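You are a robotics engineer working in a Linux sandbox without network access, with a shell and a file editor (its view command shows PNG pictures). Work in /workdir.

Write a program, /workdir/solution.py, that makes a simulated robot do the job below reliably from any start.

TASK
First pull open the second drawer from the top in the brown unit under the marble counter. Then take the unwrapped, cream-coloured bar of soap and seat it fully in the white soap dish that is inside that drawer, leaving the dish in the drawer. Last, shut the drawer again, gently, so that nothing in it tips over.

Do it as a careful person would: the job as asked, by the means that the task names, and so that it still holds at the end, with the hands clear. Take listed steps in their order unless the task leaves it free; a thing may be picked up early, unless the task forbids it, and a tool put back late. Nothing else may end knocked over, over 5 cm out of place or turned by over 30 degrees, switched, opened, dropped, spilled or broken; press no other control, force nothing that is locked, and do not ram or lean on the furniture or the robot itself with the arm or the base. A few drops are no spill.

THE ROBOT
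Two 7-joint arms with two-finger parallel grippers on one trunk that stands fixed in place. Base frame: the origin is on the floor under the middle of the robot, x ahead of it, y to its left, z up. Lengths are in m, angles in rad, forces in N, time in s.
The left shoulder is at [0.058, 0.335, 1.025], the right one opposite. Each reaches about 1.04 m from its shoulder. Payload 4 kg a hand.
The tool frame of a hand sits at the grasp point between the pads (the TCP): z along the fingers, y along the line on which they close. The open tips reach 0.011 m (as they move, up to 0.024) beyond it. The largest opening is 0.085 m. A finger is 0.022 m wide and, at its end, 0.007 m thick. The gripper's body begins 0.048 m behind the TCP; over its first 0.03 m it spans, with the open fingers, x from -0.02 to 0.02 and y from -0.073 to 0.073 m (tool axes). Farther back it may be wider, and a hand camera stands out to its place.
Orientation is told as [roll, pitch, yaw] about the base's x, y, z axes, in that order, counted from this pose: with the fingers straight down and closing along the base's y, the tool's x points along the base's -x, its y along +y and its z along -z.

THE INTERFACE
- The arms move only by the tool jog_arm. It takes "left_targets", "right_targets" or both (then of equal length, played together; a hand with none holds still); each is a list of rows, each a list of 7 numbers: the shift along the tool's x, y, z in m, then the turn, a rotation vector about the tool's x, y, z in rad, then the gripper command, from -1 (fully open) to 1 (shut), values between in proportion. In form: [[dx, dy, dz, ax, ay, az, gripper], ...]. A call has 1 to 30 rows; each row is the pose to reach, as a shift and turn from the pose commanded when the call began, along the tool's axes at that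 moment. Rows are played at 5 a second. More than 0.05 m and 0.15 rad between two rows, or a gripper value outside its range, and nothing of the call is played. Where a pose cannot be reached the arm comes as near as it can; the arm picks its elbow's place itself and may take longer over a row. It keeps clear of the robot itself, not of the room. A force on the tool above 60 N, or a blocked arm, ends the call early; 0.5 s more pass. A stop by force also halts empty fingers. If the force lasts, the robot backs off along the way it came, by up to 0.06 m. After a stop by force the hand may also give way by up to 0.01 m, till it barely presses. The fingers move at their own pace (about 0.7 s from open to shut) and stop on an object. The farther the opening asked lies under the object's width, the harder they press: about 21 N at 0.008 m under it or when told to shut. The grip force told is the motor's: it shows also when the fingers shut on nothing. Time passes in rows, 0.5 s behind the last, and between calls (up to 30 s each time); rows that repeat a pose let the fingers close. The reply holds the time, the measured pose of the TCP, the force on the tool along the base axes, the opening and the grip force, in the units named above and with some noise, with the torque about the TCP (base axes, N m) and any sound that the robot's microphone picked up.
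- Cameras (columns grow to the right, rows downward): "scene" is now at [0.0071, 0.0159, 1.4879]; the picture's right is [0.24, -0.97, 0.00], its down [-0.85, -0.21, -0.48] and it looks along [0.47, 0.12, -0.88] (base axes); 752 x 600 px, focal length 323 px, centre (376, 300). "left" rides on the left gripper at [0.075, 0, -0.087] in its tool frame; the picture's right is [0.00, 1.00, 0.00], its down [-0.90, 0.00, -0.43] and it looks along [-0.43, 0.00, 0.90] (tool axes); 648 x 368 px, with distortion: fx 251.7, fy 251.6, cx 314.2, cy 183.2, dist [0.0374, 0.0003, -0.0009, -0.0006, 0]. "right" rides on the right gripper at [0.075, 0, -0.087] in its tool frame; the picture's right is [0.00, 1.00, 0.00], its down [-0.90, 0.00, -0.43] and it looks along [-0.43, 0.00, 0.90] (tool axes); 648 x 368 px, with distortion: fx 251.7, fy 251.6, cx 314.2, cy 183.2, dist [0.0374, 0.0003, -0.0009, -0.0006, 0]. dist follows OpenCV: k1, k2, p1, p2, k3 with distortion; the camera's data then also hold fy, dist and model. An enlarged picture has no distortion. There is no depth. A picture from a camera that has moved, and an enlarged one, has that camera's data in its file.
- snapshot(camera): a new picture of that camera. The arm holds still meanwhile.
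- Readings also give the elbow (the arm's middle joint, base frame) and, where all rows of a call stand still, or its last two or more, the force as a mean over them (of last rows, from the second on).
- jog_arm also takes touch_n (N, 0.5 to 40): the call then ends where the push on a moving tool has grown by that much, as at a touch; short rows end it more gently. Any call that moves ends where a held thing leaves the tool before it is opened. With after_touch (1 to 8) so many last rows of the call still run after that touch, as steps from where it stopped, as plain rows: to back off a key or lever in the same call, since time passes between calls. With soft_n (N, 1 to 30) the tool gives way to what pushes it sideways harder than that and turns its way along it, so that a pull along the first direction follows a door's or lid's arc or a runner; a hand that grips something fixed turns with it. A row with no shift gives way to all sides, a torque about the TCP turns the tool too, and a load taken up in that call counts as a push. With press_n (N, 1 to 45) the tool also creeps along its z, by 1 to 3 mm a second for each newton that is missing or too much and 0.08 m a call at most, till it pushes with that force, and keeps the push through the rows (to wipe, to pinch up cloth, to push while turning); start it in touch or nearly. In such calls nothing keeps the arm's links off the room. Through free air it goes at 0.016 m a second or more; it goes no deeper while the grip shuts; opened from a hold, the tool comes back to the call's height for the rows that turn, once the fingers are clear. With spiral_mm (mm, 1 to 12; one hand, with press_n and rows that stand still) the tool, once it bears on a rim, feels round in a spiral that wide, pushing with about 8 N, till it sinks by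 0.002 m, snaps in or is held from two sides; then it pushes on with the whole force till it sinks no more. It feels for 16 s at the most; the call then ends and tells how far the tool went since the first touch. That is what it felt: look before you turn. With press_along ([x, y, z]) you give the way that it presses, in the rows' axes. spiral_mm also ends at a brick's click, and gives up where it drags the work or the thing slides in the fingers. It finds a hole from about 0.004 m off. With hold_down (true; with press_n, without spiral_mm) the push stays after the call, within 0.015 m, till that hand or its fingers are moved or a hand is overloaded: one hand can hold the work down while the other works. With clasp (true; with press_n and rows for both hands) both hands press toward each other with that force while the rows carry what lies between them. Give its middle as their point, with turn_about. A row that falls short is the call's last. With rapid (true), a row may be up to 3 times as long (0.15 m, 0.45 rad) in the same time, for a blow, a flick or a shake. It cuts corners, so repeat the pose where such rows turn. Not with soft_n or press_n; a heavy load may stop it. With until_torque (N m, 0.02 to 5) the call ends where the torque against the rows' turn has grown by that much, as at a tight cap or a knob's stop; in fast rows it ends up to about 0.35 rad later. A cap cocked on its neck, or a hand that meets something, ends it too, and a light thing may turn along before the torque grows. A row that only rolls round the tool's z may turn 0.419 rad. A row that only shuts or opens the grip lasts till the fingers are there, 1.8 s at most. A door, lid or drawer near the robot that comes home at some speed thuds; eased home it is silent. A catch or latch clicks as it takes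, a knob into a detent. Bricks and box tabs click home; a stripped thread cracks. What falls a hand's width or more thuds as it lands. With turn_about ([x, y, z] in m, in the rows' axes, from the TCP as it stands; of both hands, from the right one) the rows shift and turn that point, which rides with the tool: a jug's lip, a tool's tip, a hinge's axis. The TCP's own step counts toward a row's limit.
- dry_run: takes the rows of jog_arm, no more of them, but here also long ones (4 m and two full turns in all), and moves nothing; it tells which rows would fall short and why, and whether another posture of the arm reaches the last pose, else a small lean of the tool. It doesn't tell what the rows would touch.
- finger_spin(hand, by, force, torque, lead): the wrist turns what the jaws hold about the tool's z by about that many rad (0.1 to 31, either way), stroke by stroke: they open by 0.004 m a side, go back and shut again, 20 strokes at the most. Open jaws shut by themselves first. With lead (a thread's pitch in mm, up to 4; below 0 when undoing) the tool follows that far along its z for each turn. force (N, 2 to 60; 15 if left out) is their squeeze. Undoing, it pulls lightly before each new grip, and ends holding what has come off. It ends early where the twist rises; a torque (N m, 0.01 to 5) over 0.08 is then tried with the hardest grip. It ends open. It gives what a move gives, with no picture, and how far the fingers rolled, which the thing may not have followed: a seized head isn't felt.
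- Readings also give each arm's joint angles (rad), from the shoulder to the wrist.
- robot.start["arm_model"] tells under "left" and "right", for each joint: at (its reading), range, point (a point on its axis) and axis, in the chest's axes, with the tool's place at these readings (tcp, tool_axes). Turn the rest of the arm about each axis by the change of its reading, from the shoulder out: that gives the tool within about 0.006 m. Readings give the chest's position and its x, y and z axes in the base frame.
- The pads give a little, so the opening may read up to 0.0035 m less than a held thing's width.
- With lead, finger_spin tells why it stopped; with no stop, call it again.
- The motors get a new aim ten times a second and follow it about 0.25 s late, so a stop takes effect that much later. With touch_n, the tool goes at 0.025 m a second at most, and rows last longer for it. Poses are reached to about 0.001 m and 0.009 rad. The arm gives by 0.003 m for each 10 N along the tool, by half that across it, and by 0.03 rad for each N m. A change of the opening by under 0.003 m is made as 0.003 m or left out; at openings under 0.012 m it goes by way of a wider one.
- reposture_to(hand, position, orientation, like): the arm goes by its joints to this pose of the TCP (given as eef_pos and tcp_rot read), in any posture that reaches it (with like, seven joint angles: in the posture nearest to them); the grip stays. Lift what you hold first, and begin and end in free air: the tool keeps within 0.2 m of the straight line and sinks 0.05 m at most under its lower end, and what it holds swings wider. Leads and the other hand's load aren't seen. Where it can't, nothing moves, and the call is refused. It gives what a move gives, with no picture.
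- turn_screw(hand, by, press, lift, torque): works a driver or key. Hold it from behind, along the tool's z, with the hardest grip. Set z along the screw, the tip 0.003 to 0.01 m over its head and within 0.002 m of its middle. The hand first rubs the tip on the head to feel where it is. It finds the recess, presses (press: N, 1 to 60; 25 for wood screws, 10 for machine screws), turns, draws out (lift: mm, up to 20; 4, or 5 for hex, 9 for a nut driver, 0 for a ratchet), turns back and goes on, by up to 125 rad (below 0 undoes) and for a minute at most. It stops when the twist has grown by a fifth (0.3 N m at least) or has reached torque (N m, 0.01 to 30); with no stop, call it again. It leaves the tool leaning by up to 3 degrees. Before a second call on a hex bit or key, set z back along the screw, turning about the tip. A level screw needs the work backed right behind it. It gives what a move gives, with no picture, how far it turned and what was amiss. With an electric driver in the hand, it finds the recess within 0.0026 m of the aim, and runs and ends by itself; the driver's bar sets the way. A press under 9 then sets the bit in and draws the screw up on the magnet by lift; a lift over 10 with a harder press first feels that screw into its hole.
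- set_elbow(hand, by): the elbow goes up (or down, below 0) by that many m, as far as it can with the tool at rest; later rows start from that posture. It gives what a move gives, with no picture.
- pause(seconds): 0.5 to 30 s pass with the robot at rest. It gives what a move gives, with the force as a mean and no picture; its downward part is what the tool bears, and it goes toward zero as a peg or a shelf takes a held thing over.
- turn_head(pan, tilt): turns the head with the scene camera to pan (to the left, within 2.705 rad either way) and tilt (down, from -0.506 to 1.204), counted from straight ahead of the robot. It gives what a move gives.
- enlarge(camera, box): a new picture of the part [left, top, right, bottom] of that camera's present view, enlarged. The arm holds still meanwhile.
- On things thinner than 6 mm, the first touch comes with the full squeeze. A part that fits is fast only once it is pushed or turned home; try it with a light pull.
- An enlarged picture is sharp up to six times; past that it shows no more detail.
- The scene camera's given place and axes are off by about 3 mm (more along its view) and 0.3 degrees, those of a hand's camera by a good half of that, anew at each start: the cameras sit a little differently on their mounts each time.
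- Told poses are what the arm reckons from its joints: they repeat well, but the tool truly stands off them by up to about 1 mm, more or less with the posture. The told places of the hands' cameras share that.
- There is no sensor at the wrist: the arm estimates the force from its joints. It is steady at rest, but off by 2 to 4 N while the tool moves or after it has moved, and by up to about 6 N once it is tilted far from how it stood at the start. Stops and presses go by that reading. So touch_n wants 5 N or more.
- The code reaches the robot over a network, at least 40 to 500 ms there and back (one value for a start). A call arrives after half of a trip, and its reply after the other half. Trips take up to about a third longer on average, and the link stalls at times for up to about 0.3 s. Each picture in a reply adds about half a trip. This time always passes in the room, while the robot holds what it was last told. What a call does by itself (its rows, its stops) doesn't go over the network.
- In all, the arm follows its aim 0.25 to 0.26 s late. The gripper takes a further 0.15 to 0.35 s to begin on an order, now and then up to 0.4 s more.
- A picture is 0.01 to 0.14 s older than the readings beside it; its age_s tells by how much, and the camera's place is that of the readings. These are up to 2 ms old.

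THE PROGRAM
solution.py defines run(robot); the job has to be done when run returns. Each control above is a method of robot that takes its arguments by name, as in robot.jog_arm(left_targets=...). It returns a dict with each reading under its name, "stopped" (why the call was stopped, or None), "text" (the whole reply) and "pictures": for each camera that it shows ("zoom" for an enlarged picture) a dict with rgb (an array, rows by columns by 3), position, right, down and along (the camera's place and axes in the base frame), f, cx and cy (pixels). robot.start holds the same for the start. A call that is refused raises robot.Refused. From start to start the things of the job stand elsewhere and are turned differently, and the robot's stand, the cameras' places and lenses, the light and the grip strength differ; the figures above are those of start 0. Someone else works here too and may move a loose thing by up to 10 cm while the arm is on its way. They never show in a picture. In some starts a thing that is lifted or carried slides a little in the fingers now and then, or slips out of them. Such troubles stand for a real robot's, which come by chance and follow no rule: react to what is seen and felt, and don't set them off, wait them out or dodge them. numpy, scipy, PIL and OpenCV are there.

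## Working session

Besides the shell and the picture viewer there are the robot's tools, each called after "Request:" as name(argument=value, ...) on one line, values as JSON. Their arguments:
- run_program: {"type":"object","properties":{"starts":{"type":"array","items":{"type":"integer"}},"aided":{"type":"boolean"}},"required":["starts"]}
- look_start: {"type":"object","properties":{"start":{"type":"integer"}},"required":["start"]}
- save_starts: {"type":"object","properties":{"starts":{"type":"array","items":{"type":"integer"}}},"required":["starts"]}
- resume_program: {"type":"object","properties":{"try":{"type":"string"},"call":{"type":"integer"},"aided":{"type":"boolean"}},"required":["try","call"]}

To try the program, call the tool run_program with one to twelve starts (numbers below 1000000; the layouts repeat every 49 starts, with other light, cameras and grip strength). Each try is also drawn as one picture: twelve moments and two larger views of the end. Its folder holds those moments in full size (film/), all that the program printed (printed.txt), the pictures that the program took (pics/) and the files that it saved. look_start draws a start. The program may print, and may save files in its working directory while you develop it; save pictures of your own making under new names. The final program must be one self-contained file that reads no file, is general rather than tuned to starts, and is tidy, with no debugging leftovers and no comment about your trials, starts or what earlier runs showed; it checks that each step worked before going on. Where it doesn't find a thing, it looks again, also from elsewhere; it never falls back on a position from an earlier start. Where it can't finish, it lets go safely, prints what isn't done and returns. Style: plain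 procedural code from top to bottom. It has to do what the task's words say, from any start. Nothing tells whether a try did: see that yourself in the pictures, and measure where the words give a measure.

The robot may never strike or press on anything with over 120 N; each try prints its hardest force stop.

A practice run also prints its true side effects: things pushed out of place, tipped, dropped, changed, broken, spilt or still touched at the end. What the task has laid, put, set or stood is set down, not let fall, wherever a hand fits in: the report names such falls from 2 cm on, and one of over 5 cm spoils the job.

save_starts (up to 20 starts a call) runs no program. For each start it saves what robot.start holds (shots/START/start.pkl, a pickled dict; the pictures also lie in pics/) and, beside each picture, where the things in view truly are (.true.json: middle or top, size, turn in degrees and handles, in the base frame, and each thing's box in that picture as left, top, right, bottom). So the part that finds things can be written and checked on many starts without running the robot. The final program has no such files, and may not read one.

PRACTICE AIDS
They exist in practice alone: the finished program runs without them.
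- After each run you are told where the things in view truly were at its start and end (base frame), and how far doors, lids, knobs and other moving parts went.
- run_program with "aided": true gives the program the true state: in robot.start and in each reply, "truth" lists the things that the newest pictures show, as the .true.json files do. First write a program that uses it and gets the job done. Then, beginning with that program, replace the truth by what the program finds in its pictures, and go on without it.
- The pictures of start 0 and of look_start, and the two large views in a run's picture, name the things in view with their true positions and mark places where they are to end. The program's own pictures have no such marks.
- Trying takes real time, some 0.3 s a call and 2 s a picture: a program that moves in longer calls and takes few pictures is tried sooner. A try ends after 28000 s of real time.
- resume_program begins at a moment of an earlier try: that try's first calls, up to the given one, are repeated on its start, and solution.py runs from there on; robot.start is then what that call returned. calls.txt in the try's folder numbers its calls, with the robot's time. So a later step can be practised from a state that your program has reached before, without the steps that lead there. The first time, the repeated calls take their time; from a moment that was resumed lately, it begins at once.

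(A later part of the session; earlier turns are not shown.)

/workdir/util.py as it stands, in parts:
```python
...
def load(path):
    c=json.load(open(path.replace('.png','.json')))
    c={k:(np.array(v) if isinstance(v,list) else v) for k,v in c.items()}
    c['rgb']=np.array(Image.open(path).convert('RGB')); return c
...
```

View /workdir/pics/a.jpg

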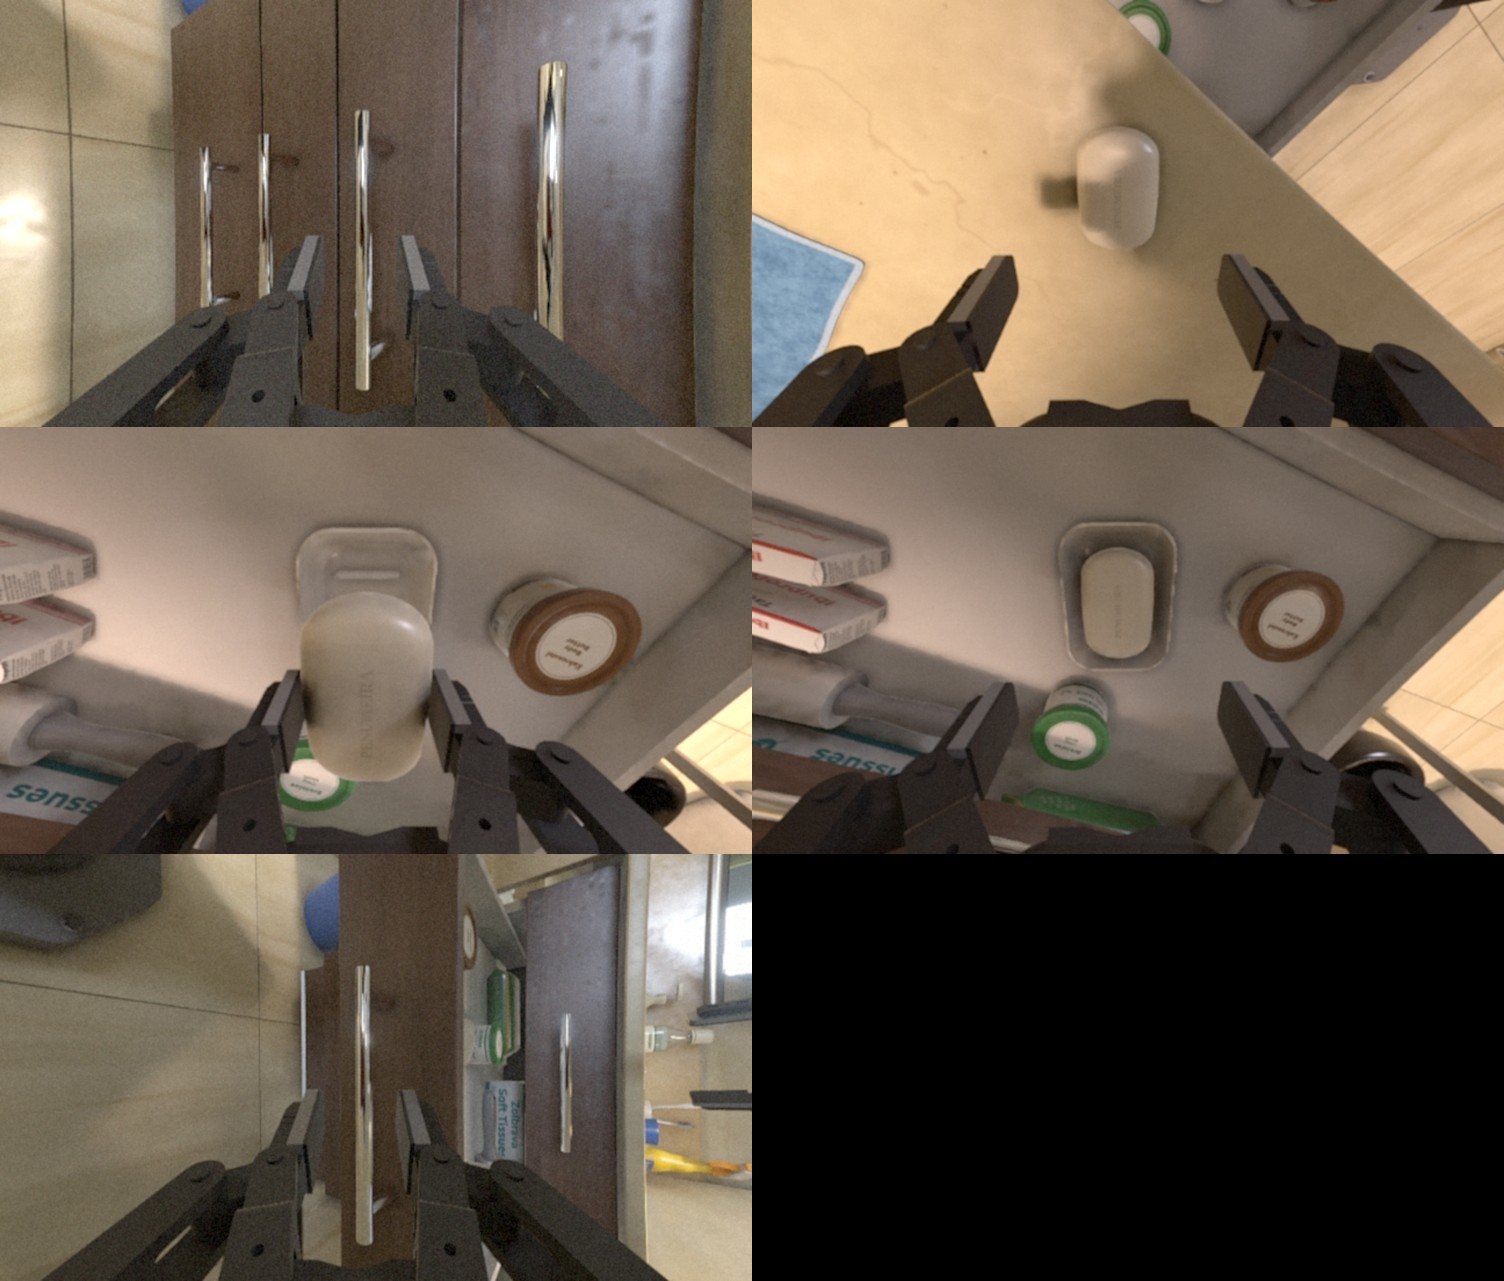

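Request:
run_program(starts=[2,3,4,6,8,17,22,24,25,26,30,35], aided=true)

```text
start 2: the program ran to its end; ended at 202 s after 100 calls; force stops 0; side effects: none; picture: runs/009_start2/film.png
truly, at the start (base frame, m): second vanity drawer middle [0.941, 0.187, 0.538], slid to 0.0 (shut 0.0, open 0.575); bar of soap middle [0.912, 0.075, 0.763], turned 153.0 degrees
truly, at the end (base frame, m): second vanity drawer middle [0.941, 0.187, 0.538], slid to 0.0 (shut 0.0, open 0.575); bar of soap middle [0.858, 0.051, 0.555], turned -159.0 degrees; soap dish middle [0.858, 0.052, 0.542], turned -159.0 degrees; lid middle [0.725, 0.212, 0.578], turned -45.0 degrees; body butter jar middle [0.725, 0.212, 0.555], turned -45.0 degrees; top vanity drawer middle [0.941, 0.187, 0.653], slid to 0.0 (shut 0.0, open 0.575); medicine box middle [1.037, 0.029, 0.561], turned -40.0 degrees; lid middle [0.923, 0.255, 0.578], turned -45.0 degrees; medicine box middle [1.068, 0.061, 0.561], turned -48.0 degrees; third vanity drawer middle [0.941, 0.187, 0.423], slid to 0.0 (shut 0.0, open 0.575); clay mask jar middle [0.923, 0.255, 0.555], turned -45.0 degrees; socket switch middle [1.241, 0.061, 1.147], turned to -7.0 degrees (shut -7.0, open 7.0)
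truly, parts that move: second vanity drawer slides from 0 (shut) to 575 (open) mm: 0 at the start, 0 to 346.5 on the way, 0 at the end; top vanity drawer slides from 0 (shut) to 575 (open) mm: 0 at the start, 0 to 0 on the way, 0 at the end; third vanity drawer slides from 0 (shut) to 575 (open) mm: 0 at the start, 0 to 0 on the way, 0 at the end; bottom vanity drawer slides from 0 (shut) to 575 (open) mm: 0 at the start, 0 to 0 on the way, 0 at the end; socket switch turns from -7 (shut) to 7 (open) degrees: -7 at the start, -7 to -7 on the way, -7 at the end

start 3: the program ran to its end; ended at 114 s after 52 calls; force stops 0; side effects: none; picture: runs/009_start3/film.png
truly, at the start (base frame, m): second vanity drawer middle [0.87, 0.399, 0.538], slid to 0.0 (shut 0.0, open 0.575); bar of soap middle [0.715, 0.467, 0.763], turned -129.0 degrees
truly, at the end (base frame, m): second vanity drawer middle [0.87, 0.399, 0.538], slid to 0.0 (shut 0.0, open 0.575); bar of soap middle [0.828, 0.319, 0.555], turned -142.0 degrees; lid middle [0.655, 0.424, 0.578], turned -45.0 degrees; soap dish middle [0.827, 0.32, 0.542], turned 38.0 degrees; body butter jar middle [0.655, 0.424, 0.555], turned -45.0 degrees; top vanity drawer middle [0.87, 0.399, 0.653], slid to 0.0 (shut 0.0, open 0.575); medicine box middle [0.966, 0.24, 0.561], turned -40.0 degrees; lid middle [0.853, 0.467, 0.578], turned -45.0 degrees; medicine box middle [0.998, 0.272, 0.561], turned -48.0 degrees; third vanity drawer middle [0.87, 0.399, 0.423], slid to 0.0 (shut 0.0, open 0.575); clay mask jar middle [0.853, 0.467, 0.555], turned -45.0 degrees
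truly, parts that move: second vanity drawer slides from 0 (shut) to 575 (open) mm: 0 at the start, 0 to 346.7 on the way, 0 at the end; top vanity drawer slides from 0 (shut) to 575 (open) mm: 0 at the start, 0 to 0 on the way, 0 at the end; third vanity drawer slides from 0 (shut) to 575 (open) mm: 0 at the start, 0 to 0 on the way, 0 at the end; bottom vanity drawer slides from 0 (shut) to 575 (open) mm: 0 at the start, 0 to 0 on the way, 0 at the end

start 4: the program crashed; ended at 59 s after 29 calls; force stops 0; side effects: none; picture: runs/009_start4/film.png
truly, at the start (base frame, m): second vanity drawer middle [0.948, -0.183, 0.538], slid to 0.0 (shut 0.0, open 0.575); bar of soap middle [0.71, 0.073, 0.763], turned 36.0 degrees
truly, at the end (base frame, m): second vanity drawer middle [0.677, -0.183, 0.538], slid to 0.2705 (shut 0.0, open 0.575); bar of soap middle [0.71, 0.073, 0.763], turned 36.0 degrees; soap dish top [0.603, -0.215, 0.54], turned 81.0 degrees; top vanity drawer middle [0.948, -0.183, 0.653], slid to 0.0 (shut 0.0, open 0.575); lid middle [0.712, -0.123, 0.578], turned -90.0 degrees; blue cloth middle [1.059, -0.334, 0.749], its own corners [[0.912, -0.479, 0.749], [1.193, -0.482, 0.749], [1.201, -0.199, 0.749], [0.919, -0.195, 0.749]], 100% lying open
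truly, parts that move: second vanity drawer slides from 0 (shut) to 575 (open) mm: 0 at the start, 0 to 270.5 on the way, 270.5 at the end; top vanity drawer slides from 0 (shut) to 575 (open) mm: 0 at the start, 0 to 0 on the way, 0 at the end; third vanity drawer slides from 0 (shut) to 575 (open) mm: 0 at the start, 0 to 0 on the way, 0 at the end; bottom vanity drawer slides from 0 (shut) to 575 (open) mm: 0 at the start, 0 to 0 on the way, 0 at the end
Traceback (most recent call last):
  File "solution.py", line 646, in run
    try: _run(spy)
         ~~~~^^^^^
  File "solution.py", line 617, in run
    seat_soap(job)
    ~~~~~~~~~^^^^^
  File "solution.py", line 596, in seat_soap
    soap, seat = survey(job)
                 ~~~~~~^^^^^
  File "solution.py", line 390, in survey
    d=job.known['soap dish']
      ~~~~~~~~~^^^^^^^^^^^^^
KeyError: 'soap dish'

start 6: the program crashed; ended at 70 s after 31 calls; force stops 0; side effects: none; picture: runs/009_start6/film.png
truly, at the start (base frame, m): second vanity drawer middle [0.729, 0.4, 0.538], slid to 0.0 (shut 0.0, open 0.575); bar of soap middle [0.608, 0.174, 0.763], turned -125.0 degrees
truly, at the end (base frame, m): second vanity drawer middle [0.488, 0.159, 0.538], slid to 0.3398 (shut 0.0, open 0.575); bar of soap middle [0.608, 0.174, 0.763], turned -125.0 degrees; soap dish top [0.511, -0.083, 0.54], turned -38.0 degrees
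truly, parts that move: second vanity drawer slides from 0 (shut) to 575 (open) mm: 0 at the start, 0 to 339.8 on the way, 339.8 at the end; top vanity drawer slides from 0 (shut) to 575 (open) mm: 0 at the start, 0 to 0 on the way, 0 at the end; third vanity drawer slides from 0 (shut) to 575 (open) mm: 0 at the start, 0 to 0 on the way, 0 at the end; bottom vanity drawer slides from 0 (shut) to 575 (open) mm: 0 at the start, 0 to 0 on the way, 0 at the end
Traceback (most recent call last):
  File "solution.py", line 646, in run
    try: _run(spy)
         ~~~~^^^^^
  File "solution.py", line 617, in run
    seat_soap(job)
    ~~~~~~~~~^^^^^
  File "solution.py", line 596, in seat_soap
    soap, seat = survey(job)
                 ~~~~~~^^^^^
  File "solution.py", line 390, in survey
    d=job.known['soap dish']
      ~~~~~~~~~^^^^^^^^^^^^^
KeyError: 'soap dish'

start 8: the program ran to its end; ended at 97 s after 52 calls; force stops 0; side effects: none; picture: runs/009_start8/film.png
truly, at the start (base frame, m): second vanity drawer middle [0.87, 0.47, 0.538], slid to 0.0 (shut 0.0, open 0.575); bar of soap middle [0.65, 0.636, 0.763], turned -123.0 degrees
truly, at the end (base frame, m): second vanity drawer middle [0.87, 0.47, 0.538], slid to 0.0 (shut 0.0, open 0.575); bar of soap middle [0.842, 0.39, 0.555], turned -133.0 degrees; lid middle [0.655, 0.495, 0.578], turned -45.0 degrees; body butter jar middle [0.655, 0.495, 0.555], turned -45.0 degrees; soap dish middle [0.841, 0.39, 0.542], turned 47.0 degrees; top vanity drawer middle [0.87, 0.47, 0.653], slid to 0.0 (shut 0.0, open 0.575); medicine box middle [0.966, 0.311, 0.561], turned -40.0 degrees; lid middle [0.853, 0.537, 0.578], turned -45.0 degrees; medicine box middle [0.998, 0.343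, 0.561], turned -48.0 degrees; third vanity drawer middle [0.87, 0.47, 0.423], slid to 0.0 (shut 0.0, open 0.575); clay mask jar middle [0.853, 0.537, 0.555], turned -45.0 degrees
truly, parts that move: second vanity drawer slides from 0 (shut) to 575 (open) mm: 0 at the start, 0 to 346.1 on the way, 0 at the end; top vanity drawer slides from 0 (shut) to 575 (open) mm: 0 at the start, 0 to 0 on the way, 0 at the end; third vanity drawer slides from 0 (shut) to 575 (open) mm: 0 at the start, 0 to 0 on the way, 0 at the end; bottom vanity drawer slides from 0 (shut) to 575 (open) mm: 0 at the start, 0 to 0 on the way, 0 at the end; soap pump bottle pump slides from 0 (shut) to 13 (open) mm: -0 at the start, -0 to -0 on the way, -0 at the end

start 17: the program ran to its end; ended at 228 s after 111 calls; force stops 0; side effects: none; picture: runs/009_start17/film.png
truly, at the start (base frame, m): second vanity drawer middle [1.048, -0.183, 0.538], slid to 0.0 (shut 0.0, open 0.575); bar of soap middle [0.854, 0.03, 0.763], turned -7.0 degrees
truly, at the end (base frame, m): second vanity drawer middle [1.048, -0.183, 0.538], slid to 0.0 (shut 0.0, open 0.575); bar of soap middle [0.945, -0.151, 0.555], turned -5.0 degrees; soap dish top [0.945, -0.152, 0.54], turned 175.0 degrees; soap dish middle [0.945, -0.152, 0.542], turned 175.0 degrees; lid middle [0.913, -0.013, 0.578], turned -90.0 degrees; body butter jar middle [0.913, -0.013, 0.555], turned -90.0 degrees; top vanity drawer middle [1.048, -0.183, 0.653], slid to 0.0 (shut 0.0, open 0.575); medicine box middle [1.003, -0.363, 0.561], turned -85.0 degrees; lid middle [1.083, -0.123, 0.578], turned -90.0 degrees; third vanity drawer middle [1.048, -0.183, 0.423], slid to 0.0 (shut 0.0, open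 0.575); medicine box middle [1.048, -0.363, 0.561], turned -93.0 degrees; clay mask jar middle [1.083, -0.123, 0.555], turned -90.0 degrees
truly, parts that move: second vanity drawer slides from 0 (shut) to 575 (open) mm: 0 at the start, 0 to 343.1 on the way, 0 at the end; top vanity drawer slides from 0 (shut) to 575 (open) mm: 0 at the start, 0 to 0 on the way, 0 at the end; third vanity drawer slides from 0 (shut) to 575 (open) mm: 0 at the start, 0 to 0 on the way, 0 at the end; bottom vanity drawer slides from 0 (shut) to 575 (open) mm: 0 at the start, 0 to 0 on the way, 0 at the end

start 22: the program ran to its end; ended at 146 s after 71 calls; force stops 0; side effects: none; picture: runs/009_start22/film.png
truly, at the start (base frame, m): second vanity drawer middle [0.941, 0.329, 0.538], slid to 0.0 (shut 0.0, open 0.575); bar of soap middle [0.864, 0.143, 0.763], turned 119.0 degrees
truly, at the end (base frame, m): second vanity drawer middle [0.941, 0.329, 0.538], slid to 0.0 (shut 0.0, open 0.575); bar of soap middle [0.879, 0.278, 0.555], turned -54.0 degrees; lid middle [0.725, 0.354, 0.578], turned -45.0 degrees; body butter jar middle [0.725, 0.354, 0.555], turned -45.0 degrees; soap dish middle [0.878, 0.278, 0.542], turned -54.0 degrees; top vanity drawer middle [0.941, 0.329, 0.653], slid to 0.0 (shut 0.0, open 0.575); medicine box middle [1.037, 0.17, 0.561], turned -40.0 degrees; lid middle [0.923, 0.396, 0.578], turned -45.0 degrees; medicine box middle [1.068, 0.202, 0.561], turned -48.0 degrees; third vanity drawer middle [0.941, 0.329, 0.423], slid to 0.0 (shut 0.0, open 0.575); clay mask jar middle [0.923, 0.396, 0.555], turned -45.0 degrees
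truly, parts that move: second vanity drawer slides from 0 (shut) to 575 (open) mm: 0 at the start, 0 to 347.9 on the way, 0 at the end; top vanity drawer slides from 0 (shut) to 575 (open) mm: 0 at the start, 0 to 0 on the way, 0 at the end; third vanity drawer slides from 0 (shut) to 575 (open) mm: 0 at the start, 0 to 0 on the way, 0 at the end; bottom vanity drawer slides from 0 (shut) to 575 (open) mm: 0 at the start, 0 to 0 on the way, 0 at the end

start 24: the program crashed; ended at 57 s after 29 calls; force stops 0; side effects: none; picture: runs/009_start24/film.png
truly, at the start (base frame, m): second vanity drawer middle [0.998, -0.233, 0.538], slid to 0.0 (shut 0.0, open 0.575); bar of soap middle [0.817, -0.176, 0.763], turned 179.0 degrees
truly, at the end (base frame, m): second vanity drawer middle [0.676, -0.233, 0.538], slid to 0.3219 (shut 0.0, open 0.575); bar of soap middle [0.817, -0.176, 0.763], turned 179.0 degrees; soap dish top [0.588, -0.22, 0.54], turned 26.0 degrees
truly, parts that move: second vanity drawer slides from 0 (shut) to 575 (open) mm: 0 at the start, 0 to 321.9 on the way, 321.9 at the end; top vanity drawer slides from 0 (shut) to 575 (open) mm: 0 at the start, 0 to 0 on the way, 0 at the end; third vanity drawer slides from 0 (shut) to 575 (open) mm: 0 at the start, 0 to 0 on the way, 0 at the end; bottom vanity drawer slides from 0 (shut) to 575 (open) mm: 0 at the start, 0 to 0 on the way, 0 at the end
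Traceback (most recent call last):
  File "solution.py", line 646, in run
    try: _run(spy)
         ~~~~^^^^^
  File "solution.py", line 617, in run
    seat_soap(job)
    ~~~~~~~~~^^^^^
  File "solution.py", line 596, in seat_soap
    soap, seat = survey(job)
                 ~~~~~~^^^^^
  File "solution.py", line 390, in survey
    d=job.known['soap dish']
      ~~~~~~~~~^^^^^^^^^^^^^
KeyError: 'soap dish'

start 25: the program ran to its end; ended at 168 s after 88 calls; force stops 0; side effects: none; picture: runs/009_start25/film.png
truly, at the start (base frame, m): second vanity drawer middle [0.947, -0.483, 0.538], slid to 0.0 (shut 0.0, open 0.575); bar of soap middle [0.788, -0.291, 0.763], turned 141.0 degrees
truly, at the end (base frame, m): second vanity drawer middle [0.947, -0.483, 0.538], slid to 0.0 (shut 0.0, open 0.575); bar of soap middle [0.794, -0.438, 0.555], turned 68.0 degrees; soap dish middle [0.794, -0.438, 0.542], turned 68.0 degrees; lid middle [0.813, -0.313, 0.578], turned -90.0 degrees; body butter jar middle [0.813, -0.313, 0.555], turned -90.0 degrees; top vanity drawer middle [0.947, -0.483, 0.653], slid to 0.0 (shut 0.0, open 0.575); medicine box middle [0.903, -0.663, 0.561], turned -85.0 degrees; lid middle [0.983, -0.423, 0.578], turned -90.0 degrees; medicine box middle [0.948, -0.663, 0.561], turned -93.0 degrees; third vanity drawer middle [0.947, -0.483, 0.423], slid to 0.0 (shut 0.0, open 0.575); clay mask jar middle [0.983, -0.423, 0.555], turned -90.0 degrees
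truly, parts that move: second vanity drawer slides from 0 (shut) to 575 (open) mm: 0 at the start, 0 to 342.2 on the way, 0 at the end; top vanity drawer slides from 0 (shut) to 575 (open) mm: 0 at the start, 0 to 0 on the way, 0 at the end; third vanity drawer slides from 0 (shut) to 575 (open) mm: 0 at the start, 0 to 0 on the way, 0 at the end; bottom vanity drawer slides from 0 (shut) to 575 (open) mm: 0 at the start, 0 to 0 on the way, 0 at the end

start 26: the program ran to its end; ended at 205 s after 113 calls; force stops 0; side effects: none; picture: runs/009_start26/film.png
truly, at the start (base frame, m): second vanity drawer middle [0.87, 0.258, 0.538], slid to 0.0 (shut 0.0, open 0.575); bar of soap middle [0.856, 0.15, 0.763], turned 46.0 degrees
truly, at the end (base frame, m): second vanity drawer middle [0.87, 0.258, 0.538], slid to -0.0 (shut 0.0, open 0.575); bar of soap middle [0.765, 0.212, 0.555], turned 136.0 degrees; soap dish middle [0.766, 0.214, 0.542], turned -44.0 degrees; lid middle [0.655, 0.283, 0.578], turned -45.0 degrees; body butter jar middle [0.655, 0.283, 0.555], turned -45.0 degrees; top vanity drawer middle [0.87, 0.258, 0.653], slid to 0.0 (shut 0.0, open 0.575); medicine box middle [0.966, 0.099, 0.561], turned -40.0 degrees; lid middle [0.853, 0.326, 0.578], turned -45.0 degrees; medicine box middle [0.998, 0.131, 0.561], turned -48.0 degrees; clay mask jar middle [0.853, 0.326, 0.555], turned -45.0 degrees; third vanity drawer middle [0.87, 0.258, 0.423], slid to 0.0 (shut 0.0, open 0.575)
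truly, parts that move: second vanity drawer slides from 0 (shut) to 575 (open) mm: 0 at the start, 0 to 335.5 on the way, -0 at the end; top vanity drawer slides from 0 (shut) to 575 (open) mm: 0 at the start, 0 to 0 on the way, 0 at the end; third vanity drawer slides from 0 (shut) to 575 (open) mm: 0 at the start, 0 to 0 on the way, 0 at the end; bottom vanity drawer slides from 0 (shut) to 575 (open) mm: 0 at the start, 0 to 0 on the way, 0 at the end; socket switch turns from -7 (shut) to 7 (open) degrees: -7 at the start, -7 to -7 on the way, -7 at the end

start 30: the program ran to its end; ended at 113 s after 50 calls; force stops 0; side effects: none; picture: runs/009_start30/film.png
truly, at the start (base frame, m): second vanity drawer middle [0.799, 0.329, 0.538], slid to 0.0 (shut 0.0, open 0.575); bar of soap middle [0.542, 0.336, 0.763], turned 21.0 degrees
truly, at the end (base frame, m): second vanity drawer middle [0.799, 0.329, 0.538], slid to 0.0 (shut 0.0, open 0.575); bar of soap middle [0.784, 0.145, 0.555], turned 48.0 degrees; soap dish middle [0.785, 0.145, 0.542], turned -132.0 degrees; lid middle [0.584, 0.354, 0.578], turned -45.0 degrees; body butter jar middle [0.584, 0.354, 0.555], turned -45.0 degrees; top vanity drawer middle [0.799, 0.329, 0.653], slid to 0.0 (shut 0.0, open 0.575); medicine box middle [0.895, 0.17, 0.561], turned -40.0 degrees; lid middle [0.782, 0.396, 0.578], turned -45.0 degrees; medicine box middle [0.927, 0.202, 0.561], turned -48.0 degrees; third vanity drawer middle [0.799, 0.329, 0.423], slid to 0.0 (shut 0.0, open 0.575); clay mask jar middle [0.782, 0.396, 0.555], turned -45.0 degrees
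truly, parts that move: second vanity drawer slides from 0 (shut) to 575 (open) mm: 0 at the start, 0 to 312.5 on the way, 0 at the end; top vanity drawer slides from 0 (shut) to 575 (open) mm: 0 at the start, 0 to 0 on the way, 0 at the end; third vanity drawer slides from 0 (shut) to 575 (open) mm: 0 at the start, 0 to 0 on the way, 0 at the end; bottom vanity drawer slides from 0 (shut) to 575 (open) mm: 0 at the start, 0 to 0 on the way, 0 at the end

start 35: the program ran to its end; ended at 106 s after 52 calls; force stops 0; side effects: none; picture: runs/009_start35/film.png
truly, at the start (base frame, m): second vanity drawer middle [0.87, 0.399, 0.538], slid to 0.0 (shut 0.0, open 0.575); bar of soap middle [0.503, 0.476, 0.763], turned -125.0 degrees
truly, at the end (base frame, m): second vanity drawer middle [0.87, 0.399, 0.538], slid to 0.0 (shut 0.0, open 0.575); bar of soap middle [0.751, 0.388, 0.555], turned -136.0 degrees; lid middle [0.655, 0.424, 0.578], turned -45.0 degrees; body butter jar middle [0.655, 0.424, 0.555], turned -45.0 degrees; soap dish middle [0.752, 0.388, 0.542], turned -136.0 degrees; top vanity drawer middle [0.87, 0.399, 0.653], slid to 0.0 (shut 0.0, open 0.575); medicine box middle [0.966, 0.24, 0.561], turned -40.0 degrees; lid middle [0.853, 0.467, 0.578], turned -45.0 degrees; medicine box middle [0.998, 0.272, 0.561], turned -48.0 degrees; clay mask jar middle [0.853, 0.467, 0.555], turned -45.0 degrees; third vanity drawer middle [0.87, 0.399, 0.423], slid to 0.0 (shut 0.0, open 0.575)
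truly, parts that move: second vanity drawer slides from 0 (shut) to 575 (open) mm: 0 at the start, 0 to 345.6 on the way, 0 at the end; top vanity drawer slides from 0 (shut) to 575 (open) mm: 0 at the start, 0 to 0 on the way, 0 at the end; third vanity drawer slides from 0 (shut) to 575 (open) mm: 0 at the start, 0 to 0 on the way, 0 at the end; bottom vanity drawer slides from 0 (shut) to 575 (open) mm: 0 at the start, 0 to 0 on the way, 0 at the end
```

```bash
cd /workdir; cat > showlog.py <<'E'
import pickle,sys,numpy as np
np.set_printoptions(precision=2,suppress=True,linewidth=200)
mode=sys.argv[1]
for d in sys.argv[2:]:
  D=pickle.load(open(d+'/log.pkl','rb')); print('==',d,'cpu max',round(max(e['cpu'] for e in D['log']),1))
  for i,e in enumerate(D['log']):
    if 'note' in e:
        if mode in('all','note','odd'): print('   note',e['note'])
        continue
    r=e.get('r',{}); kw=e['kw']
    h=kw.get('hand') or ('left' if 'left_targets' in kw else 'right')
    ex={k[:30]:str(v)[:120] for k,v in r.items() if k not in D['start'] and not any(w in k for w in('allow a turn','taken','truth','mean','every row','enlarg','stopped in'))}
    if e['name']=='enlarge' or ex.get('heard')=='click': ex={}
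    stopped=r.get('stopped')
    expected=stopped and 'as much as was asked' in stopped and kw.get('touch_n')!=10
    odd=e.get('refused') or (stopped and not expected) or ex
    if mode=='odd':
        if not odd: continue
    elif '-' in mode:
        a,b=map(int,mode.split('-'))
        if not a<=i+1<=b: continue
    elif mode!='all' and mode not in e['stack']: continue
    s=f"{i+1} {e['name'][:5]} {'>'.join(e['stack'].split('>')[-3:])}"
    if 'clock' in r: s+=f" t{r['clock']:.0f} {h[0]} {np.round(r[h+'_eef_pos'],3).tolist()} F{r[h+'_contact_force']} g{r[h+'_finger_gap']} o{e['opening'] or 0:.3f}"
    if e['name'].startswith('repos') and r: s+=f" q{np.array(r[h+'_joint angles'])}"
    print(s,e.get('refused','')[:200],str(stopped or '')[:110],ex or '')
E
python showlog.py odd runs/009_*; python showlog.py set_fingers runs/009_start26 runs/009_start17 | grep carry
```

```text
== runs/009_start17 cpu max 2.0
58 jog_a carry>glide>jog t123 r [0.817, -0.081, 0.789] F[0.4, -0.7, -1.0] g0.0855 o0.347  stopped in row 5 (right hand): the force on the tool changed by as much as was asked; the commanded pose now l 
== runs/009_start2 cpu max 1.0
28 jog_a carry>glide>jog t62 l [0.8, 0.085, 0.807] F[0.1, 1.3, -0.6] g0.0088 o0.347  stopped in row 1 (left hand): the held thing left the tool; the commanded pose is now the measured one 
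40 jog_a carry>glide>jog t82 l [0.758, 0.089, 0.809] F[0.1, 0.9, -0.3] g0.0281 o0.347  stopped in row 3 (left hand): the held thing left the tool; the commanded pose is now the measured one 
== runs/009_start22 cpu max 0.5
== runs/009_start24 cpu max 1.3
== runs/009_start25 cpu max 1.5
== runs/009_start26 cpu max 1.1
31 repos <genexpr>>travel t66 r [0.849, 0.143, 0.808] F[0.4, 0.9, -0.6] g0.0 o0.345 q[ 0.6   1.33  0.55  0.69 -1.4   0.59  1.12]  stopped (right hand): the held thing left the tool; the commanded pose is now the measured one {'stopped (right hand)': 'the held thing left the tool; the commanded pose is now the measured one'}
== runs/009_start3 cpu max 1.3
== runs/009_start30 cpu max 1.3
== runs/009_start35 cpu max 1.5
== runs/009_start4 cpu max 1.8
== runs/009_start6 cpu max 1.7
== runs/009_start8 cpu max 1.5
29 jog_a seat_soap>carry>set_fingers t64 r [0.849, 0.142, 0.772] F[-0.7, 0.4, 1.1] g0.0544 o0.345   
41 jog_a seat_soap>carry>set_fingers t79 r [0.85, 0.145, 0.772] F[1.3, 0.5, 0.0] g0.0544 o0.345   
49 jog_a seat_soap>carry>set_fingers t92 r [0.632, 0.162, 0.772] F[0.2, 0.3, 0.1] g0.0648 o0.345   
61 jog_a seat_soap>carry>set_fingers t107 l [0.64, 0.17, 0.777] F[0.9, -0.9, 0.7] g0.0 o0.345   
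62 jog_a seat_soap>carry>set_fingers t110 l [0.64, 0.17, 0.777] F[0.9, -1.0, 0.7] g0.0853 o0.345   
71 jog_a seat_soap>carry>set_fingers t119 l [0.663, 0.222, 0.778] F[0.3, -1.2, 0.4] g0.054 o0.345   
79 jog_a seat_soap>carry>set_fingers t133 l [0.53, -0.025, 0.57] F[-0.3, 0.3, 0.0] g0.0644 o0.345   
40 jog_a seat_soap>carry>set_fingers t89 l [0.845, 0.031, 0.775] F[-2.1, -0.7, 5.2] g0.054 o0.347   
48 jog_a seat_soap>carry>set_fingers t102 l [0.814, -0.082, 0.775] F[-1.0, -0.5, 2.4] g0.064 o0.347   
68 jog_a seat_soap>carry>set_fingers t135 r [0.808, -0.138, 0.776] F[-2.5, -2.9, -2.4] g0.054 o0.347   
76 jog_a seat_soap>carry>set_fingers t150 r [0.598, -0.151, 0.568] F[1.3, -2.6, 0.7] g0.0644 o0.347   
```

```bash
cd /workdir; python showlog.py 20-43 runs/009_start2 | cut -c1-150; python showlog.py 24-33 runs/009_start26 | cut -c1-150;  python - <<'E'
import pickle,numpy as np
for s in (2,26,17):
    D=pickle.load(open(f'/workdir/runs/009_start{s}/log.pkl','rb')); last=None
    for i,e in enumerate(D['log']):
        t=[t for t in e.get('r',{}).get('truth',[]) if t['name']=='bar of soap']
        k=(t[0]['centre'],t[0]['yaw'],t[0]['tilt']) if t else None
        if e['name'] in('snapshot','enlarge') and e['tag'] in ('soap','counter','load','seated'): print(s,i+1,e['tag'],k)
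E
```

```text
== runs/009_start2 cpu max 1.0
20 repos seat_soap>begin>travel t50 l [0.858, 0.102, 0.848] F[-1.6, 0.7, 1.4] g0.0851 o0.347 q[ 0.15  1.08 -0.18  0.9   0.01  0.58  0.27]   
21 dry_r seat_soap>begin>can_follow   
22 snaps seat_soap>see_soap   
23 jog_a carry>glide>jog t52 l [0.885, 0.089, 0.807] F[0.1, 1.4, 1.3] g0.0851 o0.347   
24 jog_a carry>glide>jog t55 l [0.905, 0.079, 0.775] F[-2.2, 1.4, -0.2] g0.0851 o0.347   
25 jog_a seat_soap>carry>set_fingers t57 l [0.905, 0.079, 0.775] F[-1.6, 1.2, 0.0] g0.0544 o0.347   
26 jog_a carry>glide>jog t59 l [0.905, 0.079, 0.808] F[-1.1, 0.8, -1.8] g0.0544 o0.347   
27 jog_a carry>glide>jog t61 l [0.805, 0.086, 0.808] F[-0.3, 0.7, -1.0] g0.0536 o0.347   
28 jog_a carry>glide>jog t62 l [0.8, 0.085, 0.807] F[0.1, 1.3, -0.6] g0.0088 o0.347  stopped in row 1 (left hand): the held thing left the tool; the c
29 repos <genexpr>>travel t64 l [0.863, 0.109, 0.938] F[-0.1, 1.8, -0.6] g0.0 o0.347 q[ 0.57  0.94  0.45  1.09 -0.04  0.4  -0.7 ]   
30 enlar seat_soap>survey>_zoom   
31 enlar seat_soap>survey>_zoom   
32 jog_a seat_soap>begin>set_fingers t68 l [0.863, 0.109, 0.937] F[-0.5, 1.8, -0.4] g0.0851 o0.347   
33 repos seat_soap>begin>travel t71 l [0.778, 0.08, 0.861] F[-0.2, 0.4, -0.6] g0.0851 o0.347 q[ 0.54  1.06  0.4   0.79 -0.2   1.02 -0.47]   
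34 dry_r seat_soap>begin>can_follow   
35 snaps seat_soap>see_soap   
36 jog_a carry>glide>jog t74 l [0.795, 0.082, 0.815] F[-0.7, 2.0, -0.1] g0.0851 o0.347   
37 jog_a carry>glide>jog t76 l [0.808, 0.084, 0.775] F[0.0, 1.4, 0.5] g0.0851 o0.347   
38 jog_a seat_soap>carry>set_fingers t78 l [0.808, 0.084, 0.776] F[-1.3, 1.8, -0.1] g0.054 o0.347   
39 jog_a carry>glide>jog t80 l [0.808, 0.084, 0.808] F[0.3, 0.9, -1.9] g0.054 o0.347   
40 jog_a carry>glide>jog t82 l [0.758, 0.089, 0.809] F[0.1, 0.9, -0.3] g0.0281 o0.347  stopped in row 3 (left hand): the held thing left the tool; the
41 repos <genexpr>>travel t84 l [0.797, 0.091, 0.871] F[-0.9, 2.0, -1.5] g0.0 o0.347 q[ 0.5   1.03  0.38  0.85 -0.22  0.92 -0.83]   
42 enlar seat_soap>survey>_zoom   
43 enlar seat_soap>survey>_zoom   
== runs/009_start26 cpu max 1.1
24 repos seat_soap>begin>travel t59 r [0.801, 0.093, 0.829] F[1.2, 1.2, 0.6] g0.0853 o0.345 q[ 0.6   1.13  0.43  1.11 -1.63  0.54  1.57]   
25 dry_r seat_soap>begin>can_follow   
26 snaps seat_soap>see_soap   
27 jog_a carry>glide>jog t60 r [0.827, 0.12, 0.798] F[1.0, -0.2, 0.2] g0.0853 o0.345   
28 jog_a carry>glide>jog t62 r [0.849, 0.142, 0.773] F[-0.2, 0.4, 1.1] g0.0853 o0.345   
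29 jog_a seat_soap>carry>set_fingers t64 r [0.849, 0.142, 0.772] F[-0.7, 0.4, 1.1] g0.0544 o0.345   
30 jog_a carry>glide>jog t66 r [0.849, 0.143, 0.808] F[0.3, 1.1, -0.6] g0.0479 o0.345   
31 repos <genexpr>>travel t66 r [0.849, 0.143, 0.808] F[0.4, 0.9, -0.6] g0.0 o0.345 q[ 0.6   1.33  0.55  0.69 -1.4   0.59  1.12]  stopped (right hand)
32 repos <genexpr>>travel t68 r [0.873, 0.124, 0.89] F[1.0, 0.1, 0.6] g0.0 o0.345 q[ 0.53  1.25  0.51  0.65 -1.39  0.67  1.12]   
33 enlar seat_soap>survey>_zoom   
2 19 counter ([0.912, 0.075, 0.763], 153.0, 0)
2 22 soap ([0.912, 0.075, 0.763], 153.0, 0)
2 31 counter ([0.813, 0.085, 0.763], -171.0, 0)
2 35 soap ([0.813, 0.085, 0.763], -171.0, 0)
2 43 counter ([0.786, 0.085, 0.763], -162.0, 0)
2 47 soap ([0.786, 0.085, 0.763], -162.0, 0)
2 55 load ([0.711, 0.099, 0.791], -134.0, 1)
2 63 counter ([0.71, 0.098, 0.763], -135.0, 0)
2 69 soap ([0.71, 0.098, 0.763], -135.0, 0)
2 77 load ([0.616, -0.194, 0.629], -159.0, 5)
2 83 seated ([0.613, -0.195, 0.555], -159.0, 0)
26 19 counter ([0.856, 0.15, 0.763], 46.0, 0)
26 26 soap ([0.856, 0.15, 0.763], 46.0, 0)
26 34 counter ([0.857, 0.153, 0.763], 46.0, 0)
26 38 soap ([0.857, 0.153, 0.763], 46.0, 0)
26 46 load ([0.64, 0.169, 0.793], 45.0, 1)
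26 54 counter ([0.64, 0.17, 0.763], 45.0, 0)
26 58 soap ([0.64, 0.17, 0.763], 45.0, 0)
26 65 counter ([0.663, 0.222, 0.763], 77.0, 0)
26 68 soap ([0.663, 0.222, 0.763], 77.0, 0)
26 76 load ([0.529, -0.023, 0.634], 136.0, 1)
26 82 seated ([0.528, -0.025, 0.555], 136.0, 0)
17 31 counter ([0.854, 0.03, 0.763], -7.0, 0)
17 37 soap ([0.854, 0.03, 0.763], -7.0, 0)
17 45 load ([0.823, -0.083, 0.792], 0.0, 1)
17 53 counter ([0.823, -0.082, 0.763], 0.0, 0)
17 56 soap ([0.823, -0.082, 0.763], 0.0, 0)
17 62 counter ([0.813, -0.138, 0.763], 5.0, 0)
17 65 soap ([0.813, -0.138, 0.763], 5.0, 0)
17 73 load ([0.603, -0.152, 0.635], -5.0, 1)
17 79 seated ([0.602, -0.151, 0.555], -5.0, 0)
```

```bash
cd /workdir; cat > data.py <<'E'
import pickle,glob,numpy as np,cv2
def items(tag,pat='runs/00[89]_*'):
    for d in sorted(glob.glob(pat)):
        try: D=pickle.load(open(d+'/log.pkl','rb'))
        except FileNotFoundError: continue
        for i,e in enumerate(D['log']):
            if e.get('tag')==tag and e.get('name') in('snapshot','enlarge') and 'r' in e:
                pic=list(e['r']['pictures'].values())[0]
                yield dict(run=d,i=i+1,e=e,pic=pic,truth=e['r'].get('truth',[]),start=D['start'],name=d.split('start')[1]+':'+str(i+1))
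def thing(tr,name):
    t=[t for t in tr if name==t['name']]
    if not t: return None
    t=t[-1]; return np.array(t.get('centre',t.get('top'))),np.radians(t.get('yaw',0)),t.get('tilt',0)
def bright(a):
    a=a/255.; return ((a/max(np.percentile(a,99.5),.1)).clip(0,1)**0.7*255).astype('uint8')
def sheet(ims,cols,w,out,labels=None):
    ims=[cv2.resize(i,(w,int(i.shape[0]*w/i.shape[1])),interpolation=cv2.INTER_AREA) for i in ims]
    h=max(i.shape[0] for i in ims); W=np.zeros((h*((len(ims)+cols-1)//cols),w*cols,3),'uint8')
    for k,i in enumerate(ims):
        i=i.copy()
        if labels: cv2.putText(i,labels[k],(4,14),0,0.45,(255,0,255),1)
        W[k//cols*h:k//cols*h+i.shape[0],k%cols*w:k%cols*w+w]=i
    cv2.imwrite(out,W[...,::-1],[cv2.IMWRITE_JPEG_QUALITY,90])
E
python - <<'E'
from data import *
seen=set(); L=[x for x in items('drawer') if not (x['run'] in seen or seen.add(x['run']))][1:]
sheet([bright(x['pic']['rgb']) for x in L],4,450,'pics/a.jpg',[x['name'] for x in L])
L=[x for x in items('load') if x['name'].split(':')[0] in('3','30','2','25')]+[x for x in items('seated') if x['name'].split(':')[0] in('3','30','2')]+[x for x in items('soap') if x['name'] in('3:22','30:21','2:22','26:26','8:22','35:22')][:4]
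sheet([bright(x['pic']['rgb'][:,120:510]) for x in L],4,390,'pics/b.jpg',[x['name'] for x in L])
E
```

```text
(no output)
```

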